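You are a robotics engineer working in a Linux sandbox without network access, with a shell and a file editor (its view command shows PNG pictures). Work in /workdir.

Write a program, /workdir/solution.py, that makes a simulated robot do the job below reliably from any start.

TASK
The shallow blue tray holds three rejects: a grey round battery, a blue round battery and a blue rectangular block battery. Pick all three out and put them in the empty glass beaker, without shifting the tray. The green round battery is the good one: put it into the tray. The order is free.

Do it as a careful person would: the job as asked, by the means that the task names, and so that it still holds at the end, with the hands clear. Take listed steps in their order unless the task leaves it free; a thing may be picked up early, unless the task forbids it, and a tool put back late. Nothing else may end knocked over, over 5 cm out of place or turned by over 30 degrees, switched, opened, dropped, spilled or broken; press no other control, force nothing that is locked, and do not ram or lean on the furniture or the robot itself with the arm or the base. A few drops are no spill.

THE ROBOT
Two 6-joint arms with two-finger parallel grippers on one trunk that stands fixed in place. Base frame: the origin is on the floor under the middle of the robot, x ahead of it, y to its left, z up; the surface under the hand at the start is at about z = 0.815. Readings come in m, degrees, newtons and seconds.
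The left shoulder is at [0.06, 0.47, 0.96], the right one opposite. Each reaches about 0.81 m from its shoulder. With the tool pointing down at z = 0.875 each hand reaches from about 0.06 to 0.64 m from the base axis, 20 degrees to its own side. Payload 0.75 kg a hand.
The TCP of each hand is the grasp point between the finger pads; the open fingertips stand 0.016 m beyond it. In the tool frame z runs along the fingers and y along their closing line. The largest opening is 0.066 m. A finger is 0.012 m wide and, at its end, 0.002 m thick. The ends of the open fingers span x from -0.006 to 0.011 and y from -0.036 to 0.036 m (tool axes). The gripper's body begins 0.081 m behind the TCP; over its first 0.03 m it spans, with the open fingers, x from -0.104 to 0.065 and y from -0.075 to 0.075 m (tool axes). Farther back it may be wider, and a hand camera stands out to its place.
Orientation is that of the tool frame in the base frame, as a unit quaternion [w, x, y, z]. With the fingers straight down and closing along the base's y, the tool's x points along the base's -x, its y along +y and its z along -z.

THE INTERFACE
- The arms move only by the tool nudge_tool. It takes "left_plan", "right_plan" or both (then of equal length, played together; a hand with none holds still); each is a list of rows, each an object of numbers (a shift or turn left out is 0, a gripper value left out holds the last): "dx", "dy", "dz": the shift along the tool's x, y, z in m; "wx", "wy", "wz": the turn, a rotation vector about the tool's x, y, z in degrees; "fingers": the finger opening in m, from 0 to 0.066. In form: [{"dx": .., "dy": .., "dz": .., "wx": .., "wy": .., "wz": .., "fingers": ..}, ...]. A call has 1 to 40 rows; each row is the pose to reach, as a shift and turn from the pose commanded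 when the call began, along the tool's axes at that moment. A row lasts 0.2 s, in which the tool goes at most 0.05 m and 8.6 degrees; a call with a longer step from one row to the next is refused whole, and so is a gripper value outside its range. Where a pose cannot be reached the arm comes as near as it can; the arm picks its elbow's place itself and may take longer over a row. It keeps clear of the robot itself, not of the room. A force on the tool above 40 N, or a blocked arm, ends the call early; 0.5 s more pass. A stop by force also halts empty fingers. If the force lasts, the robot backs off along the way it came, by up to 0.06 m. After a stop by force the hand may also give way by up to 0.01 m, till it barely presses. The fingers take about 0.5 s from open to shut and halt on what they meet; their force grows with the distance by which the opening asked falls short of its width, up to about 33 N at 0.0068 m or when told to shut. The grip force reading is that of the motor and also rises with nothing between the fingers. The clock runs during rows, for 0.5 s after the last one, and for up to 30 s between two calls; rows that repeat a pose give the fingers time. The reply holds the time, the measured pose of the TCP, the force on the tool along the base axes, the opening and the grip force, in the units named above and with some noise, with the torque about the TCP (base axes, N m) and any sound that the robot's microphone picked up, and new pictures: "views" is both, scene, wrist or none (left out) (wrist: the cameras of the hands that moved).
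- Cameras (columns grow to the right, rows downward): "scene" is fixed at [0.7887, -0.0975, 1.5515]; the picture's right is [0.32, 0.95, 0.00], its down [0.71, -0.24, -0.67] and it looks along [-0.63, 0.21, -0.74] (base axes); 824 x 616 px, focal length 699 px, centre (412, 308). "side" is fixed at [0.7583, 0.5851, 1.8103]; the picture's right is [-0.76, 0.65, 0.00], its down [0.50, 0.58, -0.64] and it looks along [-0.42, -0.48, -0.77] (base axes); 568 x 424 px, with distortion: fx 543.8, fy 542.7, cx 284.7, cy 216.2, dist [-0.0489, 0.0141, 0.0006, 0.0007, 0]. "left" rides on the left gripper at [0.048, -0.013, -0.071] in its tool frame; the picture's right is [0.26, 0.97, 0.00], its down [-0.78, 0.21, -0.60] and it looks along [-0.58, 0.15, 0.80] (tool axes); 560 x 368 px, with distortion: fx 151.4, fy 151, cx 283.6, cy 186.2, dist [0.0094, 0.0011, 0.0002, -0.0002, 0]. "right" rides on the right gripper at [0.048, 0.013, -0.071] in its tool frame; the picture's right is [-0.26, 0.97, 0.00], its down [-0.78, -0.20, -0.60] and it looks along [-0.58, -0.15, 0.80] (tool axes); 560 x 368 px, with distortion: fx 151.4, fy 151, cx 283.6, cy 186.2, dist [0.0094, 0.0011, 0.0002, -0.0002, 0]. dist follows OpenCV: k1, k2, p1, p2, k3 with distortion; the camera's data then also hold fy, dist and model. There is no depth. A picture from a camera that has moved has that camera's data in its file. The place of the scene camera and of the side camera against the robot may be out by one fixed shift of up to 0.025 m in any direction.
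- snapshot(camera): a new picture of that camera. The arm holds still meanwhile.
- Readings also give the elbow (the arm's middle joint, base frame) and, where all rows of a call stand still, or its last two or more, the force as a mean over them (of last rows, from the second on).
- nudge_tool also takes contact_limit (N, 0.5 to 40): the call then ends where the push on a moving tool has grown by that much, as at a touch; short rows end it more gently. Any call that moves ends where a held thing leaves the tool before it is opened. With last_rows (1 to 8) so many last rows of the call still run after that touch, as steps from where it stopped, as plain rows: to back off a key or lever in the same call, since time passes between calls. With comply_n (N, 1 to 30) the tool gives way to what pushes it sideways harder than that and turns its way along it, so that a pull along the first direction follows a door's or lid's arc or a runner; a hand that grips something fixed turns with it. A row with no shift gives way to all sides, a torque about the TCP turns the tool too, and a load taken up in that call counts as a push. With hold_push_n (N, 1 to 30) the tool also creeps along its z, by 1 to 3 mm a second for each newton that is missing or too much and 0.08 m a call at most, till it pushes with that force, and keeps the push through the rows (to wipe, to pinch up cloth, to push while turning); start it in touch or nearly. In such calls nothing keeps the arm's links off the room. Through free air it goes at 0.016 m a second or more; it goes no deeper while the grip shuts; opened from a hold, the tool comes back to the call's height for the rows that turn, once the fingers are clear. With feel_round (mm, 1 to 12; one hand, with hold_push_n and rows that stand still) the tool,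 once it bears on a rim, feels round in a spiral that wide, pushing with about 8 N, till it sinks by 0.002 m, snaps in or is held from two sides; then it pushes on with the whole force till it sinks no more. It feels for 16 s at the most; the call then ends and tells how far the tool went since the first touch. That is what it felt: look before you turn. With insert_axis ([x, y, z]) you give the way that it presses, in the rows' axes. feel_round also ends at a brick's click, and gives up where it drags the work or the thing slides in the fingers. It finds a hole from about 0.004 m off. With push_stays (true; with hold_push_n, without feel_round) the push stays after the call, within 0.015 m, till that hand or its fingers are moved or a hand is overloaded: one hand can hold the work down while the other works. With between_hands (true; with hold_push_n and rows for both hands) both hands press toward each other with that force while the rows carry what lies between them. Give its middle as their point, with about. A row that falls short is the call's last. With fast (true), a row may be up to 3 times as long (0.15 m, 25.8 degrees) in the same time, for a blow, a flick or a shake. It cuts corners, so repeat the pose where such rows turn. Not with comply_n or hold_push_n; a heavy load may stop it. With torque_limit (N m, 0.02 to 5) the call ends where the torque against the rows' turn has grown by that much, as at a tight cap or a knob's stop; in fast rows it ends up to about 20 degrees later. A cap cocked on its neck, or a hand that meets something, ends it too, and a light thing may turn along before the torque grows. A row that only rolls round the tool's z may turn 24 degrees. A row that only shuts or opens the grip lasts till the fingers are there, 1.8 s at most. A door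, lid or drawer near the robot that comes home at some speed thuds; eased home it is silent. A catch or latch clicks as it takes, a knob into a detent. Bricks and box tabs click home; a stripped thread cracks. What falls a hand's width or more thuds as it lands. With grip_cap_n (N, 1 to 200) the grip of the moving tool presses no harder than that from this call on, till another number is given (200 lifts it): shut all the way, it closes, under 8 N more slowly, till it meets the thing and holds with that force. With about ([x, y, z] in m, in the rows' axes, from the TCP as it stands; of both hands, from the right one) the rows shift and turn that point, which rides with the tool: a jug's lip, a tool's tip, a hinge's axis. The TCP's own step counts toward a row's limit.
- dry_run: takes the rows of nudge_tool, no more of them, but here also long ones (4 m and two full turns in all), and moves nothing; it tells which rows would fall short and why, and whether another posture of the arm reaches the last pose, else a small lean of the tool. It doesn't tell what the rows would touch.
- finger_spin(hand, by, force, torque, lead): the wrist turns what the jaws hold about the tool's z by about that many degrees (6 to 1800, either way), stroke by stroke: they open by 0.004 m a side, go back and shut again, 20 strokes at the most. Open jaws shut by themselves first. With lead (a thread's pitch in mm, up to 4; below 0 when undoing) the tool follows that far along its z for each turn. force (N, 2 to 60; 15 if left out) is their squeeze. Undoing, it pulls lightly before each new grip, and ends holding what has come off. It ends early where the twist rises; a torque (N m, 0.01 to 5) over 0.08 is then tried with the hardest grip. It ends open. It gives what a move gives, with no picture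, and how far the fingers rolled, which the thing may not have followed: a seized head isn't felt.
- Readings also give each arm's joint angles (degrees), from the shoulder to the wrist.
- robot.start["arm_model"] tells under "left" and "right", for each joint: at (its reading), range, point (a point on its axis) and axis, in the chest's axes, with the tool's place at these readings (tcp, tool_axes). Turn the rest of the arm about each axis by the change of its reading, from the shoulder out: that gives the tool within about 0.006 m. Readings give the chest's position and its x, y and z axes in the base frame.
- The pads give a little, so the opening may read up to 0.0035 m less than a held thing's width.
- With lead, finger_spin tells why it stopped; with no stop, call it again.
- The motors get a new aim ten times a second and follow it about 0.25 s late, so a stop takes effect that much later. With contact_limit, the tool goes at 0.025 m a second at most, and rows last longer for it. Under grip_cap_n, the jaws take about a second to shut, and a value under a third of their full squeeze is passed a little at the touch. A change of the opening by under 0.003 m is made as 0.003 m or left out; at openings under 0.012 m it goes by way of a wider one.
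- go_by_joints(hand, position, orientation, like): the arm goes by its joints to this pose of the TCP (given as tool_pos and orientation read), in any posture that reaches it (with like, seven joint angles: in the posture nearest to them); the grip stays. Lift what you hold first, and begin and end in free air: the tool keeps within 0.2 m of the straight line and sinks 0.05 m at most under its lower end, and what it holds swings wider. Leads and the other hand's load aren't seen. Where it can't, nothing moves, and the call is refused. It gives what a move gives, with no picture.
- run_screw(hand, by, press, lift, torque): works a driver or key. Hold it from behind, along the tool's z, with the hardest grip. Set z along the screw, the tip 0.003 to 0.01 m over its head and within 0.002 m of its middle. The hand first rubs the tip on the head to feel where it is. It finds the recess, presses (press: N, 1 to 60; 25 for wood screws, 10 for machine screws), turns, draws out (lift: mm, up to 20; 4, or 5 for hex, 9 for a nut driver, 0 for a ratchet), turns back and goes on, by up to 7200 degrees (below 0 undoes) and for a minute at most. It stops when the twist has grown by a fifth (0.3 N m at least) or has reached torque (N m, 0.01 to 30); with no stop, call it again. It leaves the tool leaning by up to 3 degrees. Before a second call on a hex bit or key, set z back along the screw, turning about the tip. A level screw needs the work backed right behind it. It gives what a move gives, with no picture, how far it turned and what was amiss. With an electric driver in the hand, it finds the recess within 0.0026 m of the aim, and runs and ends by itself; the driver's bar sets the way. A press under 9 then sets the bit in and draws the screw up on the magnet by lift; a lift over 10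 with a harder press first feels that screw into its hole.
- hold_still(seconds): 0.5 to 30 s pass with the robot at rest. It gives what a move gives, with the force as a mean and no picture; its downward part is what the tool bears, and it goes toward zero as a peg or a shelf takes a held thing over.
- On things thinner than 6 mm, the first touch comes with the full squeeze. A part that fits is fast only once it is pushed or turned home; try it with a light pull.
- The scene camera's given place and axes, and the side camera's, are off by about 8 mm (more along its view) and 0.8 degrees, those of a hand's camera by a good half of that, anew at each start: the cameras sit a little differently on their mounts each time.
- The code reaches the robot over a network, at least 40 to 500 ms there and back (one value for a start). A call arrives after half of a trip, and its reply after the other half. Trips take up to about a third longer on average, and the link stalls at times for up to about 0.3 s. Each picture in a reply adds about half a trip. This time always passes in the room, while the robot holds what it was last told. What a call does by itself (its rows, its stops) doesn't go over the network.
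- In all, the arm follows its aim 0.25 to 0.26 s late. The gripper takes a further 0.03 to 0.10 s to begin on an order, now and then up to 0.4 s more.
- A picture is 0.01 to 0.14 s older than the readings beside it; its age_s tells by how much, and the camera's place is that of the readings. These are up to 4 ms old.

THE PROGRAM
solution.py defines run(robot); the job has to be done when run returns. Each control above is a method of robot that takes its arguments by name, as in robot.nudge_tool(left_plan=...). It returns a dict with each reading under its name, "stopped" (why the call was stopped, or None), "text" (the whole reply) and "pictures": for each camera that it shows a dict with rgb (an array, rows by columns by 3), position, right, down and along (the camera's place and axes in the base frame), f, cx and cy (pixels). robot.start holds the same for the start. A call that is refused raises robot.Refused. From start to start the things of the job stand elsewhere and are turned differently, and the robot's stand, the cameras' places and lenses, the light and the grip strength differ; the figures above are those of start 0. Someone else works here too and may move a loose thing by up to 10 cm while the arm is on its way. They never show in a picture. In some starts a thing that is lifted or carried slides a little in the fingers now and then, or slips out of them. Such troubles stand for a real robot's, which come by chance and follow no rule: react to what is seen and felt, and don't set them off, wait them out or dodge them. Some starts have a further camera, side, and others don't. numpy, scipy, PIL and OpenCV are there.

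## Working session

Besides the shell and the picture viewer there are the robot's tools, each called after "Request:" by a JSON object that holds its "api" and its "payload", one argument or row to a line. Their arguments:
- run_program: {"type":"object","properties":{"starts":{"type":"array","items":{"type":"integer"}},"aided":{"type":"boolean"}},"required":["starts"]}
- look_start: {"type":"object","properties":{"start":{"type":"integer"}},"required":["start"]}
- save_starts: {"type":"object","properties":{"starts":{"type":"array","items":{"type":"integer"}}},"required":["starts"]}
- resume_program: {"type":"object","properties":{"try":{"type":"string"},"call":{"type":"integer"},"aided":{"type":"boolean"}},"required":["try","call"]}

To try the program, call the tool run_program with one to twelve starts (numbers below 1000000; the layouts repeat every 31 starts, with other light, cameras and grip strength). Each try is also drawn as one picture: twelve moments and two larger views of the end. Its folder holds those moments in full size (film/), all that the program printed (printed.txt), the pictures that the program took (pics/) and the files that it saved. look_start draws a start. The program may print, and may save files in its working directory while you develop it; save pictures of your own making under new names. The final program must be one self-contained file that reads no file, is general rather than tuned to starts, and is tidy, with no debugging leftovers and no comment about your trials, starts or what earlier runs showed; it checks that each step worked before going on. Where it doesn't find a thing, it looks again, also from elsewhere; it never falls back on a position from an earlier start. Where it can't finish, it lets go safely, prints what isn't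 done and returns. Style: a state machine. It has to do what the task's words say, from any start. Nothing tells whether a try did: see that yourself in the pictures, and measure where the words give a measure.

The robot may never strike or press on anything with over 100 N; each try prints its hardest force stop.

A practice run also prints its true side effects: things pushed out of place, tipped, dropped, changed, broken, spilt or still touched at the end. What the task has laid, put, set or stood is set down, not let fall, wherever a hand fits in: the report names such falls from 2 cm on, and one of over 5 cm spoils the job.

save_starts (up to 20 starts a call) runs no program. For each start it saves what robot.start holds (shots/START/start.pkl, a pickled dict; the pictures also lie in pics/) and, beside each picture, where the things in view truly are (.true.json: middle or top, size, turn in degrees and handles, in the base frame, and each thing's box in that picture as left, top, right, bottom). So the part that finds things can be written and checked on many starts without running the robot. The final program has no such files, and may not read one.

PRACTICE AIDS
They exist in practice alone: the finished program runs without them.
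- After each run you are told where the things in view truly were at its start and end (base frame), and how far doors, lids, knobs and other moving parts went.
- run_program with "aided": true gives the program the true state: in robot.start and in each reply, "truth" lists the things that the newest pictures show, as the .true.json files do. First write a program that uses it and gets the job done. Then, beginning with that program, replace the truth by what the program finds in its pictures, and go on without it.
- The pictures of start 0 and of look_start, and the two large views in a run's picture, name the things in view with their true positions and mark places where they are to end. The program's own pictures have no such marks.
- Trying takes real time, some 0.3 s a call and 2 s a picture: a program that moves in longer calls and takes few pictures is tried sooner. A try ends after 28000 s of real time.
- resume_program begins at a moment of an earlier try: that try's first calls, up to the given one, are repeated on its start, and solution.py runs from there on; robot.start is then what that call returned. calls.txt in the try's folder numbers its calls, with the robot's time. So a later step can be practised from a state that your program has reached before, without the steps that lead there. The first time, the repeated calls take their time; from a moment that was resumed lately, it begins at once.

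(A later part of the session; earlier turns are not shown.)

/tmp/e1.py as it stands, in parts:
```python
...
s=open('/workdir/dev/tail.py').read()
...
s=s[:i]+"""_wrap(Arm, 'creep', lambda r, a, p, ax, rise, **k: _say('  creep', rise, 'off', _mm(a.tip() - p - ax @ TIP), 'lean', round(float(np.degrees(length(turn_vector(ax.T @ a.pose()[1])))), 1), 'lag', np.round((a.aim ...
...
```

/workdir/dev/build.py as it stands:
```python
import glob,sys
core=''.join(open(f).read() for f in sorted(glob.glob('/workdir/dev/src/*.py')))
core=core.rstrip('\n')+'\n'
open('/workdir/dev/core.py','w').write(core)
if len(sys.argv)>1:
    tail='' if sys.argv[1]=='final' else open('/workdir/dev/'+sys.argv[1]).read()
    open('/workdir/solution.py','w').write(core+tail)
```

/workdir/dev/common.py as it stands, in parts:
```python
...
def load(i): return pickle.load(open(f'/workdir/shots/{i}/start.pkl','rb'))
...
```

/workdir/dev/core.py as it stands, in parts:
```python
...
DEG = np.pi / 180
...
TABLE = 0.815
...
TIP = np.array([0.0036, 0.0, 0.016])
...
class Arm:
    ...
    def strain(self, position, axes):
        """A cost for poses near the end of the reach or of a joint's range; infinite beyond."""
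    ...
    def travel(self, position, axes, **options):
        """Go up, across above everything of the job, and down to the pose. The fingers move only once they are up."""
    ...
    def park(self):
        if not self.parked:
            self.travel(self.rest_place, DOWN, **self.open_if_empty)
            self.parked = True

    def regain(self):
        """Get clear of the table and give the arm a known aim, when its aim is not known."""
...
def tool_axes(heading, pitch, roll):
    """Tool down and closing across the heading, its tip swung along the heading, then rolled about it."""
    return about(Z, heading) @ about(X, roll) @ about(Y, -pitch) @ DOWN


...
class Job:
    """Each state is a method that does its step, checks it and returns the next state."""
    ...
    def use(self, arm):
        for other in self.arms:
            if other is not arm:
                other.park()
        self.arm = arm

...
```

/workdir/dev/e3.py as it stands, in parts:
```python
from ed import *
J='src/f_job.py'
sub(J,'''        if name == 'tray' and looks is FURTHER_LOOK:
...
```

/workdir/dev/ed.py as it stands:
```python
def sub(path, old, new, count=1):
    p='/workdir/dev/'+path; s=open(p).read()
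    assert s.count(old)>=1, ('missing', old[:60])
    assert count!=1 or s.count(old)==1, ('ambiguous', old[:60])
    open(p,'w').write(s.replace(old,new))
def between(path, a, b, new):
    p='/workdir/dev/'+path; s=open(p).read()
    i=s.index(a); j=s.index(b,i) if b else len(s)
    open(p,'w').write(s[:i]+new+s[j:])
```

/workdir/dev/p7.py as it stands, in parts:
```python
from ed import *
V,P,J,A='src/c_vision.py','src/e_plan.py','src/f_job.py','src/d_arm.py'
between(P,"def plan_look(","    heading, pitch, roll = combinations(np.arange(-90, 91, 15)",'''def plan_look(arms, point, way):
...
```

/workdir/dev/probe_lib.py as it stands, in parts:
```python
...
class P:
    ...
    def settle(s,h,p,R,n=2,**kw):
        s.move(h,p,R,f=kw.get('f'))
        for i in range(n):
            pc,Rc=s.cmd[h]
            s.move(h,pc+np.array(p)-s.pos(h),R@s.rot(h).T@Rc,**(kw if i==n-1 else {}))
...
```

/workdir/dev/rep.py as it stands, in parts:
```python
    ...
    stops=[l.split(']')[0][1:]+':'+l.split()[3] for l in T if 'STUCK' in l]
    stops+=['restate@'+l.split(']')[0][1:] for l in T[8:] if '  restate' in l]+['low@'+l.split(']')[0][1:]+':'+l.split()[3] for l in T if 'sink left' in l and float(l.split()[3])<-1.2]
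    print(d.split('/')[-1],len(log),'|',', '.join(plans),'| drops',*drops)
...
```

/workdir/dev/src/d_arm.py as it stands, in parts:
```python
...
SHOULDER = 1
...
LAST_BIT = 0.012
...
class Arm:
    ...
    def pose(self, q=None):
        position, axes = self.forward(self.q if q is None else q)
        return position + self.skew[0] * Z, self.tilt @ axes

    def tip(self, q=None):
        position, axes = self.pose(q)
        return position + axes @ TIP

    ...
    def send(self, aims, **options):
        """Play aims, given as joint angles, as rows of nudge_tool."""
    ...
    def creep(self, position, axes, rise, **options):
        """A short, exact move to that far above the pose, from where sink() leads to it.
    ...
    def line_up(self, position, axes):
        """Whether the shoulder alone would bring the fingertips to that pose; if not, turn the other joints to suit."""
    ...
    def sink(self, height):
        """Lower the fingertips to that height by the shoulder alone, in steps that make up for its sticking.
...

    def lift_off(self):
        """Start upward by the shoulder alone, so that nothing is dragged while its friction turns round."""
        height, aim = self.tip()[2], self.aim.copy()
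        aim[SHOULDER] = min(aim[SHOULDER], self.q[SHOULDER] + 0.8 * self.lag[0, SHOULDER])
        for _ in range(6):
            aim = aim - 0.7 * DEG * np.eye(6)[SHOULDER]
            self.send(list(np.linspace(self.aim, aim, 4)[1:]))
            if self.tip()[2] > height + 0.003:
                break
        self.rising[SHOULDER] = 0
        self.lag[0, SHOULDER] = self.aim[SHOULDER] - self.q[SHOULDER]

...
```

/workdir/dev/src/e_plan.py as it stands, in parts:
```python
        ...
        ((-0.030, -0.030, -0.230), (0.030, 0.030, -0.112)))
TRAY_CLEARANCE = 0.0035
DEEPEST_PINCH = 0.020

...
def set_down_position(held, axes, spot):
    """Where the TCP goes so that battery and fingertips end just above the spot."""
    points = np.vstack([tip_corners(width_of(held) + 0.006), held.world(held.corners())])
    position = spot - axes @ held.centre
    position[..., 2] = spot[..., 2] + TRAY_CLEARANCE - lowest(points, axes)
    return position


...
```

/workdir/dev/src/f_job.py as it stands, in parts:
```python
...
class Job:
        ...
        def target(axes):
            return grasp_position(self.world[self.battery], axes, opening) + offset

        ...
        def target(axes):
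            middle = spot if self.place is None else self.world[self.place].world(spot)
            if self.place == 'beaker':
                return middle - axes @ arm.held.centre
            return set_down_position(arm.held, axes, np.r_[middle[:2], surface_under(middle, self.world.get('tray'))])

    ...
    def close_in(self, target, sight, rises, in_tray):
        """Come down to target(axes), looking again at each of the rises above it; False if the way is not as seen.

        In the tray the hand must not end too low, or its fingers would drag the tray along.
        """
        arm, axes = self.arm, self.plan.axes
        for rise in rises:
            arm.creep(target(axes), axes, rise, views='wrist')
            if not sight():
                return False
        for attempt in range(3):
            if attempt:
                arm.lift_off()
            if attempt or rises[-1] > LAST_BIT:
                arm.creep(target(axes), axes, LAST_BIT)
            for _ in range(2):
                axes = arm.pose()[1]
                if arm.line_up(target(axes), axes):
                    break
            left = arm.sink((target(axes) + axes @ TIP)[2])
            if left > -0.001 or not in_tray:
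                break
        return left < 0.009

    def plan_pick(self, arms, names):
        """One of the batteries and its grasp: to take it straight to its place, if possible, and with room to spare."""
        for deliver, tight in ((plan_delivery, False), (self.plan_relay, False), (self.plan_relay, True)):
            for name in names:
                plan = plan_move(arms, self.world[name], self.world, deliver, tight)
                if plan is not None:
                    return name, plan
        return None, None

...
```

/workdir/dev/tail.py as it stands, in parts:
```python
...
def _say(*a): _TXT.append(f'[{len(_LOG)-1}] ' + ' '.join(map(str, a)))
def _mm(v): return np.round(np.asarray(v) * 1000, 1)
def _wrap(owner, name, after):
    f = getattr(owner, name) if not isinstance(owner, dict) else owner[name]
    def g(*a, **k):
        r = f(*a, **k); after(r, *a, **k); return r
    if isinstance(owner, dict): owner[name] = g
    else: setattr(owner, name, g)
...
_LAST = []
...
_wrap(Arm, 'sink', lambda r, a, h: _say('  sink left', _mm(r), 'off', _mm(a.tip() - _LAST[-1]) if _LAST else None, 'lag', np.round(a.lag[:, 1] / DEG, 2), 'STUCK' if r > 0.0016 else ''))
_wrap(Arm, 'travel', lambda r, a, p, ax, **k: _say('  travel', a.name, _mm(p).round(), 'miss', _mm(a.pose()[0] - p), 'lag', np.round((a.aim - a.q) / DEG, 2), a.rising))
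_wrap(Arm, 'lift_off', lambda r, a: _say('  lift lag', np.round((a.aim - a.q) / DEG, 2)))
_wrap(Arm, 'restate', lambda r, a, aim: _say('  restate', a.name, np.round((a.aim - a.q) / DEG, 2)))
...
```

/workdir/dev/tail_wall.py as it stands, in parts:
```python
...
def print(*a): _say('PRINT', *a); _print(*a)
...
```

View /workdir/out/a.jpg

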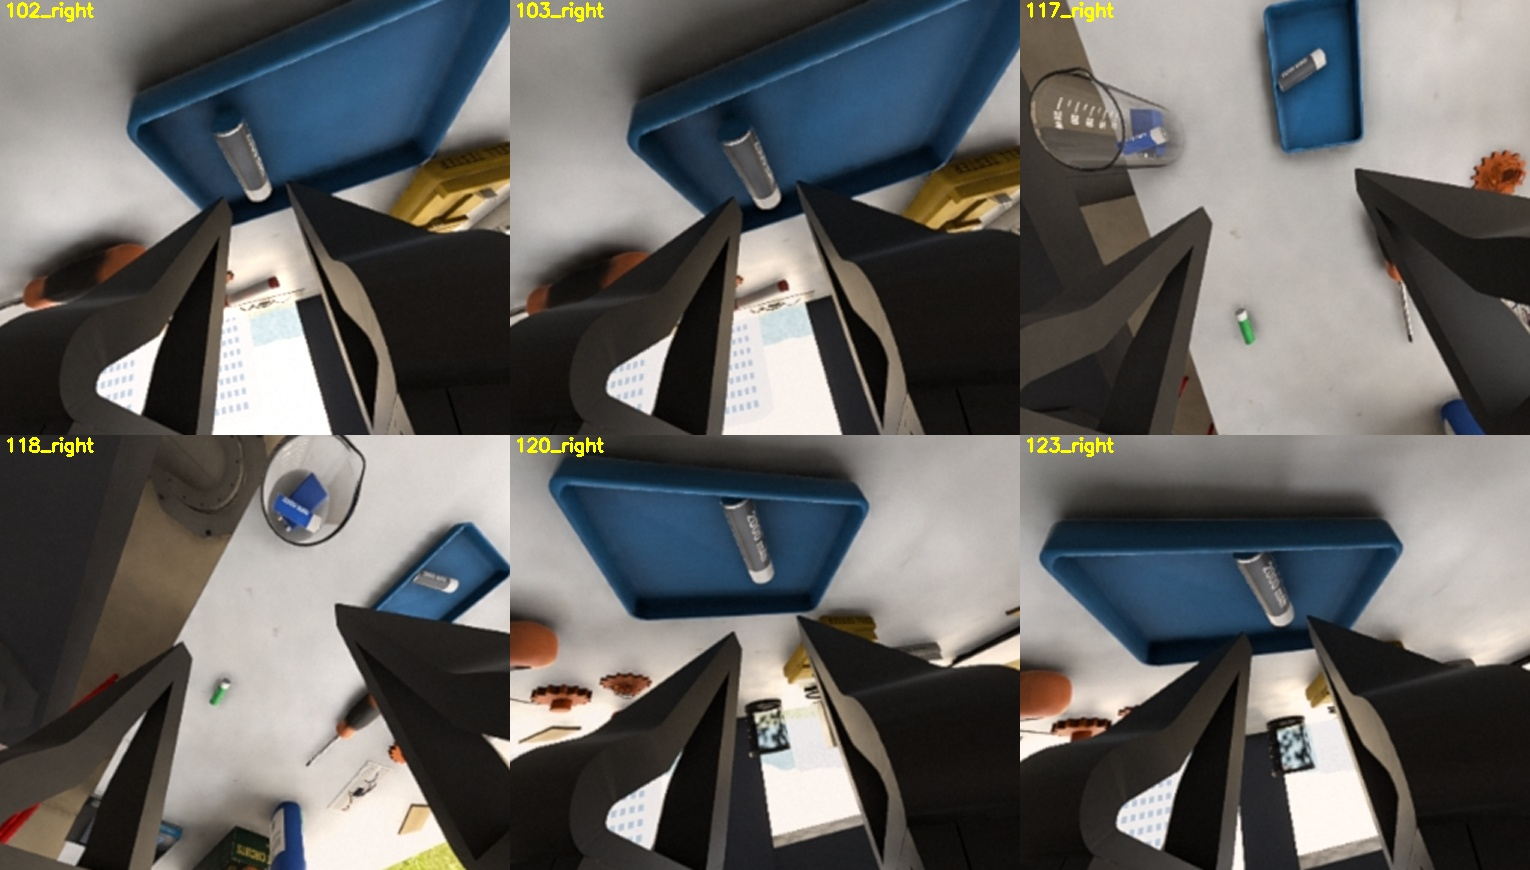

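```bash
cd /workdir/dev; cp -r src src_028; cat > /tmp/e.py <<'E'
import sys; sys.path.insert(0,'/workdir/dev')
from ed import *
sub('src/d_arm.py','''    def lift_off(self):
        """Start upward by the shoulder alone, so that nothing is dragged while its friction turns round."""
        height, aim = self.tip()[2], self.aim.copy()
        aim[SHOULDER] = min(aim[SHOULDER], self.q[SHOULDER] + 0.8 * self.lag[0, SHOULDER])
        for _ in range(6):
            aim = aim - 0.7 * DEG * np.eye(6)[SHOULDER]
            self.send(list(np.linspace(self.aim, aim, 4)[1:]))
            if self.tip()[2] > height + 0.003:
                break
''','''    def settle(self, height):
        """Like sink(), but if the shoulder has jumped too far, the fingertips are brought back up."""
        left = self.sink(height)
        for _ in range(4):
            if left > -0.001:
                break
            self.lag[1, SHOULDER] += left / self.radius / 2
            self.lift_off(-0.001 - left, 0.25 * DEG)
            left = self.sink(height + 0.0004) + 0.0004
        return left

    def lift_off(self, rise=0.003, step=0.7 * DEG):
        """Start upward by the shoulder alone, so that nothing is dragged while its friction turns round."""
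        height, aim = self.tip()[2] + rise, self.aim.copy()
        aim[SHOULDER] = min(aim[SHOULDER], self.q[SHOULDER] + 0.8 * self.lag[0, SHOULDER])
        for _ in np.arange(0, 4 * DEG, step):
            aim = aim - step * np.eye(6)[SHOULDER]
            self.send(list(np.linspace(self.aim, aim, 4)[1:]))
            if self.tip()[2] > height:
                break
''')
between('src/f_job.py','        for attempt in range(3):\n','    def plan_pick','''        if rises[-1] > LAST_BIT:
            arm.creep(target(axes), axes, LAST_BIT)
        for _ in range(2):
            axes = arm.pose()[1]
            if arm.line_up(target(axes), axes):
                break
        lower = arm.settle if in_tray else arm.sink
        return lower((target(axes) + axes @ TIP)[2]) < 0.009

''')
sub('src/e_plan.py','TRAY_CLEARANCE = 0.0035\n','TRAY_CLEARANCE = 0.0033\nSET_DOWN_GAP = 0.0045\n')
sub('src/e_plan.py','spot[..., 2] + TRAY_CLEARANCE - lowest','spot[..., 2] + SET_DOWN_GAP - lowest')
sub('tail.py',"lambda r, a: _say('  lift lag', np.round((a.aim - a.q) / DEG, 2))","lambda r, a, *k: _say('  lift lag', np.round((a.aim - a.q) / DEG, 2), k, _mm(a.tip() - _LAST[-1]) if k else '')")
E
python /tmp/e.py; cat ed.py; sed -n '/def close_in/,/def plan_pick/p' src/f_job.py; python build.py tail.py
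```

```text
def sub(path, old, new, count=1):
    p='/workdir/dev/'+path; s=open(p).read()
    assert s.count(old)>=1, ('missing', old[:60])
    assert count!=1 or s.count(old)==1, ('ambiguous', old[:60])
    open(p,'w').write(s.replace(old,new))
def between(path, a, b, new):
    p='/workdir/dev/'+path; s=open(p).read()
    i=s.index(a); j=s.index(b,i) if b else len(s)
    open(p,'w').write(s[:i]+new+s[j:])
    def close_in(self, target, sight, rises, in_tray):
        """Come down to target(axes), looking again at each of the rises above it; False if the way is not as seen.

        In the tray the hand must not end too low, or its fingers would drag the tray along.
        """
        arm, axes = self.arm, self.plan.axes
        for rise in rises:
            arm.creep(target(axes), axes, rise, views='wrist')
            if not sight():
                return False
        if rises[-1] > LAST_BIT:
            arm.creep(target(axes), axes, LAST_BIT)
        for _ in range(2):
            axes = arm.pose()[1]
            if arm.line_up(target(axes), axes):
                break
        lower = arm.settle if in_tray else arm.sink
        return lower((target(axes) + axes @ TIP)[2]) < 0.009

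    def plan_pick(self, arms, names):
```

```bash
cd /workdir/dev; cat > tail_settle.py <<'E'

def run(robot):
    import pickle
    job = Job(robot); rng = np.random.default_rng(1); R = []
    for arm in job.arms:
        arm.regain(); arm.park()
    for arm in job.arms:
        job.use(arm)
        for k in range(14):
            while True:
                p = np.array([rng.uniform(0.42, 0.56), rng.uniform(-0.08, 0.13), TABLE + 0.12])
                ax = tool_axes(rng.uniform(-60, 60) * DEG, rng.uniform(0, 36) * DEG, 0)
                if arm.strain(p[None], ax[None])[0] < 2 and arm.strain(p[None] + 0.03 * Z, ax[None])[0] < 9: break
            try:
                arm.travel(p + 0.05 * Z, ax)
                arm.creep(p, ax, 0.028); arm.creep(p, ax, LAST_BIT)
                for _ in range(2):
                    ax = arm.pose()[1]
                    if arm.line_up(p, ax): break
                seq = []; send = arm.send; goal = p + ax @ TIP
                def spy(aims, **o):
                    send(aims, **o); seq.append((round((arm.tip() - goal)[2] * 1000, 1), round((arm.aim - arm.q)[1] / DEG, 2)))
                seq.append((round((arm.tip() - goal)[2] * 1000, 1), round((arm.aim - arm.q)[1] / DEG, 2)))
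                arm.send = spy
                left = arm.settle(goal[2])
                del arm.send
                R.append((arm.name, left, arm.tip() - goal, seq))
                arm.lift_off()
            except Interrupted as e:
                print(e); arm.regain()
    pickle.dump(R, open('settle.pkl', 'wb'))
E
python build.py tail_settle.py
```

```text
(no output)
```

Request:
{"api": "run_program", "payload": {
  "starts": [109,111,102],
  "aided": true
}}

```text
start 109: the program ran to its end; ended at 526 s after 302 calls; force stops 0; side effects: none; picture: runs/029_start109/film.png
truly, at the start (base frame, m): block battery middle [0.499, 0.137, 0.843], turned 0.0 degrees; lab beaker middle [0.287, 0.137, 0.862], turned 175.0 degrees; rechargeable battery middle [0.49, 0.066, 0.826], turned 0.0 degrees; rechargeable battery middle [0.49, 0.098, 0.826], turned 0.0 degrees; rechargeable battery middle [0.339, -0.1, 0.822], turned -75.0 degrees; battery tray top [0.49, 0.1, 0.818], turned -90.0 degrees; battery tray middle [0.49, 0.1, 0.824], turned -90.0 degrees; tester spring contact middle [0.571, 0.207, 0.841], slid to -0.0 (shut 0.0, open 0.004); cross screwdriver middle [0.55, -0.13, 0.83], turned -84.0 degrees; battery tester middle [0.62, 0.2, 0.829], turned -98.0 degrees; test key middle [0.642, 0.197, 0.844], slid to -0.0 (shut 0.0, open 0.002)
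truly, at the end (base frame, m): block battery middle [0.499, 0.137, 0.843], turned 0.0 degrees; lab beaker middle [0.287, 0.137, 0.862], turned 175.0 degrees; rechargeable battery middle [0.49, 0.066, 0.826], turned 0.0 degrees; rechargeable battery middle [0.49, 0.098, 0.826], turned 0.0 degrees; rechargeable battery middle [0.339, -0.1, 0.822], turned -75.0 degrees; battery tray top [0.49, 0.1, 0.818], turned -90.0 degrees; cross screwdriver middle [0.55, -0.13, 0.83], turned -84.0 degrees; battery tray middle [0.49, 0.1, 0.824], turned -90.0 degrees; failed print middle [0.66, -0.03, 0.823], turned -90.0 degrees; printed gear middle [0.67, -0.1, 0.826], turned -90.0 degrees; marker pen middle [0.75, -0.03, 0.824], turned -70.0 degrees; soldered prototype board middle [0.69, -0.23, 0.821], turned -76.0 degrees; tester spring contact middle [0.571, 0.207, 0.841], slid to -0.0 (shut 0.0, open 0.004); battery tester middle [0.62, 0.2, 0.829], turned -98.0 degrees; test key middle [0.642, 0.197, 0.844], slid to -0.0 (shut 0.0, open 0.002); spray bottle middle [0.627, -0.389, 0.95], turned 110.0 degrees
truly, parts that move: tester spring contact slides from 0 (shut) to 4 (open) mm: -0 at the start, -0 to -0 on the way, -0 at the end; test key slides from 0 (shut) to 2 (open) mm: -0 at the start, -0 to -0 on the way, -0 at the end; kitchen scale tare button slides from 0 (shut) to 2 (open) mm: -0 at the start, -0 to -0 on the way, -0 at the end; right spring contact slides from 0 (shut) to 4 (open) mm: -0 at the start, -0 to -0 on the way, -0 at the end; left spring contact slides from 0 (shut) to 4 (open) mm: -0 at the start, -0 to -0 on the way, -0 at the end

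start 111: the program ran to its end; ended at 507 s after 311 calls; force stops 0; side effects: none; picture: runs/029_start111/film.png
truly, at the start (base frame, m): block battery middle [0.499, 0.087, 0.843], turned 0.0 degrees; lab beaker middle [0.354, 0.002, 0.862], turned 67.0 degrees; rechargeable battery middle [0.49, 0.016, 0.826], turned 0.0 degrees; rechargeable battery middle [0.49, 0.048, 0.826], turned 0.0 degrees; rechargeable battery middle [0.323, -0.161, 0.822], turned -164.0 degrees; battery tray top [0.49, 0.05, 0.818], turned -90.0 degrees; battery tray middle [0.49, 0.05, 0.824], turned -90.0 degrees; cross screwdriver middle [0.55, -0.18, 0.83], turned -84.0 degrees; battery tester middle [0.62, 0.15, 0.829], turned -98.0 degrees
truly, at the end (base frame, m): block battery middle [0.499, 0.087, 0.843], turned 0.0 degrees; lab beaker middle [0.354, 0.002, 0.862], turned 67.0 degrees; rechargeable battery middle [0.49, 0.016, 0.826], turned 0.0 degrees; rechargeable battery middle [0.49, 0.048, 0.826], turned 0.0 degrees; rechargeable battery middle [0.323, -0.161, 0.822], turned -164.0 degrees; battery tray top [0.49, 0.05, 0.818], turned -90.0 degrees; cross screwdriver middle [0.55, -0.18, 0.83], turned -84.0 degrees; battery tray middle [0.49, 0.05, 0.824], turned -90.0 degrees; failed print middle [0.66, -0.08, 0.823], turned -90.0 degrees; printed gear middle [0.67, -0.15, 0.826], turned -90.0 degrees; tester spring contact middle [0.571, 0.157, 0.841], slid to -0.0 (shut 0.0, open 0.004); battery tester middle [0.62, 0.15, 0.829], turned -98.0 degrees; test key middle [0.642, 0.147, 0.844], slid to -0.0 (shut 0.0, open 0.002); marker pen middle [0.75, -0.08, 0.824], turned -70.0 degrees; soldered prototype board middle [0.69,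 -0.28, 0.821], turned -76.0 degrees; kitchen scale tare button middle [0.564, 0.465, 0.834], slid to -0.0 (shut 0.0, open 0.002)
truly, parts that move: kitchen scale tare button slides from 0 (shut) to 2 (open) mm: -0 at the start, -0 to -0 on the way, -0 at the end; test key slides from 0 (shut) to 2 (open) mm: -0 at the start, -0 to -0 on the way, -0 at the end; charger switch turns from -12 (shut) to 12 (open) degrees: -12 at the start, -12 to -12 on the way, -12 at the end; tester spring contact slides from 0 (shut) to 4 (open) mm: -0 at the start, -0 to -0 on the way, -0 at the end

start 102: the program ran to its end; ended at 511 s after 304 calls; force stops 0; side effects: none; picture: runs/029_start102/film.png
truly, at the start (base frame, m): block battery middle [0.549, 0.037, 0.843], turned 0.0 degrees; lab beaker middle [0.347, -0.022, 0.862], turned -120.0 degrees; rechargeable battery middle [0.54, -0.034, 0.826], turned 0.0 degrees; rechargeable battery middle [0.54, -0.002, 0.826], turned 0.0 degrees; rechargeable battery middle [0.395, -0.277, 0.822], turned 94.0 degrees; battery tray top [0.54, 0.0, 0.818], turned -90.0 degrees; bead cup middle [0.66, 0.77, 0.858], turned -90.0 degrees; index card middle [0.42, 0.97, 0.816], turned -90.0 degrees; battery tray middle [0.54, 0.0, 0.824], turned -90.0 degrees
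truly, at the end (base frame, m): block battery middle [0.549, 0.037, 0.843], turned 0.0 degrees; lab beaker middle [0.347, -0.022, 0.862], turned -120.0 degrees; rechargeable battery middle [0.54, -0.034, 0.826], turned 0.0 degrees; rechargeable battery middle [0.54, -0.002, 0.826], turned 0.0 degrees; rechargeable battery middle [0.395, -0.277, 0.822], turned 94.0 degrees; battery tray top [0.54, 0.0, 0.818], turned -90.0 degrees; battery tray middle [0.54, 0.0, 0.824], turned -90.0 degrees; cross screwdriver middle [0.6, -0.23, 0.83], turned -84.0 degrees; tester spring contact middle [0.621, 0.107, 0.841], slid to -0.0 (shut 0.0, open 0.004); failed print middle [0.71, -0.13, 0.823], turned -90.0 degrees; battery tester middle [0.67, 0.1, 0.829], turned -98.0 degrees; test key middle [0.692, 0.097, 0.844], slid to -0.0 (shut 0.0, open 0.002); printed gear middle [0.72, -0.2, 0.826], turned -90.0 degrees; marker pen middle [0.8, -0.13, 0.824], turned -70.0 degrees; right spring contact middle [0.711, 0.232, 0.841], slid to -0.0 (shut 0.0, open 0.004); soldered prototype board middle [0.74, -0.33, 0.821], turned -76.0 degrees
truly, parts that move: kitchen scale tare button slides from 0 (shut) to 2 (open) mm: -0 at the start, -0 to -0 on the way, -0 at the end; tester spring contact slides from 0 (shut) to 4 (open) mm: -0 at the start, -0 to -0 on the way, -0 at the end; test key slides from 0 (shut) to 2 (open) mm: -0 at the start, -0 to -0 on the way, -0 at the end; right spring contact slides from 0 (shut) to 4 (open) mm: -0 at the start, -0 to -0 on the way, -0 at the end; charger switch turns from -12 (shut) to 12 (open) degrees: -12 at the start, -12 to -12 on the way, -12 at the end
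```

```bash
cd /workdir/dev; cat > t31.py <<'E'
import pickle,glob,sys,numpy as np
np.set_printoptions(suppress=True,precision=1,linewidth=200)
for f in sorted(glob.glob(f'/workdir/runs/{sys.argv[1]}*/settle.pkl')):
    R=pickle.load(open(f,'rb')); print(f.split('/')[3],np.array([r[1]*1000 for r in R]),'lat max',max(np.hypot(*r[2][:2]) for r in R)*1000,'calls',np.mean([len(r[3])-1 for r in R]))
    n=0
    for r in R:
        if min(s[0] for s in r[3])<-1 and n<int(sys.argv[2]): n+=1; print('   ',r[0][0],' '.join(f'{a}/{b}' for a,b in r[3]))
E
python t31.py 029 7
```

```text
029_start102 [ 1.4  0.2  1.1  1.5  1.3  1.3  1.2 -0.5  1.5  1.2 -0.6 -0.1  1.   0.5  1.  -0.4  1.5 -0.5  0.6 -0.4 -0.2 -0.1  0.2 -0.5 -0.9 -0.6 -0.7  0.3] lat max 2.6220527864853653 calls 4.607142857142857
    l 8.8/-0.44 8.0/-0.23 6.2/-0.14 5.6/-0.04 4.5/0.06 -1.5/-0.59 -1.4/-2.04 -1.1/-2.28 -0.5/-2.4
    l 12.2/-0.26 4.5/-0.29 2.5/-0.37 2.3/-0.24 1.7/-0.2 -2.5/-0.47 -2.6/-1.92 -2.2/-2.19 -1.6/-2.37 -1.3/-2.67 -0.6/-2.76
    l 8.4/-0.67 8.2/-0.37 4.1/-0.58 4.0/-0.5 3.3/-0.47 -1.4/-0.82 0.5/-1.98
    r 12.8/-0.37 4.1/-0.48 3.9/-0.35 2.0/-0.43 1.7/-0.28 -1.1/-0.35 -0.5/-2.06
    r 10.9/-0.41 8.3/-0.03 1.9/-0.36 1.9/-0.23 1.8/-0.1 -1.8/-0.39 -1.4/-2.3 -0.4/-2.45
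    r 12.3/-0.2 4.4/-0.29 4.2/-0.19 3.2/-0.13 1.9/-0.05 -1.5/-0.21 -1.8/-2.05 -0.1/-2.26
    r 12.4/-0.21 3.0/-0.45 2.5/-0.32 2.2/-0.23 -2.2/-0.62 -2.2/-2.01 -1.9/-2.19 -1.1/-2.36 -0.9/-2.59
029_start109 [ 0.  -0.7  1.1  0.7  1.1  0.6  0.6  0.2  1.  -0.7  0.3  1.1  1.  -0.1  0.7  1.1 -0.2 -0.6 -0.4  0.8  0.8  0.7 -0.1  0.1  0.1 -0.3  1.3  1.1] lat max 3.2727540977771716 calls 4.285714285714286
    l 11.1/-0.08 4.5/-0.21 4.4/-0.07 2.0/-0.08 -1.8/-0.26 -1.1/-2.12 -1.0/-2.37 2.4/-2.51 0.6/-0.12
    l 12.0/-0.13 6.1/-0.06 3.8/-0.07 3.0/-0.05 -1.7/-0.27 -1.6/-2.09 -1.2/-2.32 -0.7/-2.54
    l 14.1/-0.17 3.6/-0.29 1.9/-0.27 1.6/-0.17 -4.0/-0.55 -2.9/-2.1 -2.4/-2.28 -0.1/-2.5
    r 9.2/-0.72 6.5/-0.37 4.2/-0.47 3.9/-0.48 3.6/-0.28 3.2/-0.25 -1.5/-0.47 -2.9/-2.19 -2.8/-2.4 -0.2/-2.6
    r 10.1/-0.53 6.0/-0.34 3.6/-0.19 2.2/-0.04 -1.4/-0.45 -1.9/-2.52 -1.6/-2.65 -0.4/-2.75
    r 8.8/-0.53 8.9/-0.15 4.9/-0.46 4.9/-0.4 2.7/-0.17 1.8/-0.17 -2.5/-0.28 0.8/-2.09
    r 9.3/-0.53 8.4/-0.14 6.0/-0.02 1.7/-0.33 -2.2/-0.57 -1.2/-2.01 1.1/-2.23
029_start111 [ 1.6  1.6 -0.9  0.4  1.  -0.8 -0.5 -0.3  0.7 -0.6  1.4  1.2  1.4  0.5  0.8  0.2 -0.6 -0.6  0.7 -0.6  1.1  0.3 -0.5  0.9  0.8 -0.1  0.7  0.7] lat max 2.9972110211477414 calls 4.821428571428571
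    l 11.7/-0.42 5.7/-0.42 5.0/-0.31 2.7/-0.41 2.5/-0.21 1.6/-0.08 -2.3/-0.38 -2.1/-2.3 -1.6/-2.35 -0.9/-2.65
    l 14.2/0.09 4.0/-0.1 3.6/0.05 2.4/0.08 -3.6/-0.18 2.4/-2.25 -4.2/-0.53 -4.1/-2.0 -3.5/-2.26 -5.1/-2.46 -4.8/-2.6 -2.7/-2.89 -2.3/-3.06 0.4/-3.14
    l 11.8/-0.3 4.5/-0.31 3.8/-0.34 3.3/-0.25 3.1/-0.06 2.2/0.01 -3.5/-0.4 -1.6/-2.04 -1.2/-2.26 -1.1/-2.43 -0.3/-2.65
    l 10.8/-0.18 3.5/-0.22 3.3/-0.17 2.1/-0.09 -1.6/-0.33 -1.3/-2.0 -0.6/-2.18
    l 9.5/-0.43 4.4/-0.5 3.0/-0.58 2.9/-0.46 2.3/-0.28 -1.1/-0.44 1.2/-2.0
    r 15.7/-0.41 5.7/-0.35 5.2/-0.27 2.8/-0.27 -3.0/-0.65 -2.7/-1.96 -1.4/-2.33 -1.7/-2.48 -0.6/-2.68
    r 11.8/-0.5 8.5/-0.19 5.8/-0.32 3.6/-0.25 -1.2/-0.41 0.7/-2.64
```

```bash
cd /workdir/dev; python - <<'E'
from ed import *
sub('tail.py',"_wrap(Arm, 'travel'","_wrap(Arm, 'settle', lambda r, a, h: _say('  settled', _mm(r)))\n_wrap(Arm, 'travel'")
sub('rep.py',"if 'sink left' in l and float(l.split()[3])<-1.2]","if 'settled' in l and not -1.2<float(l.split()[2])<2.2]")
sub('rep.py',"'low@'+l.split(']')[0][1:]+':'+l.split()[3]","'settled@'+l.split(']')[0][1:]+':'+l.split()[2]")
E
python build.py tail.py
```

```text
(no output)
```

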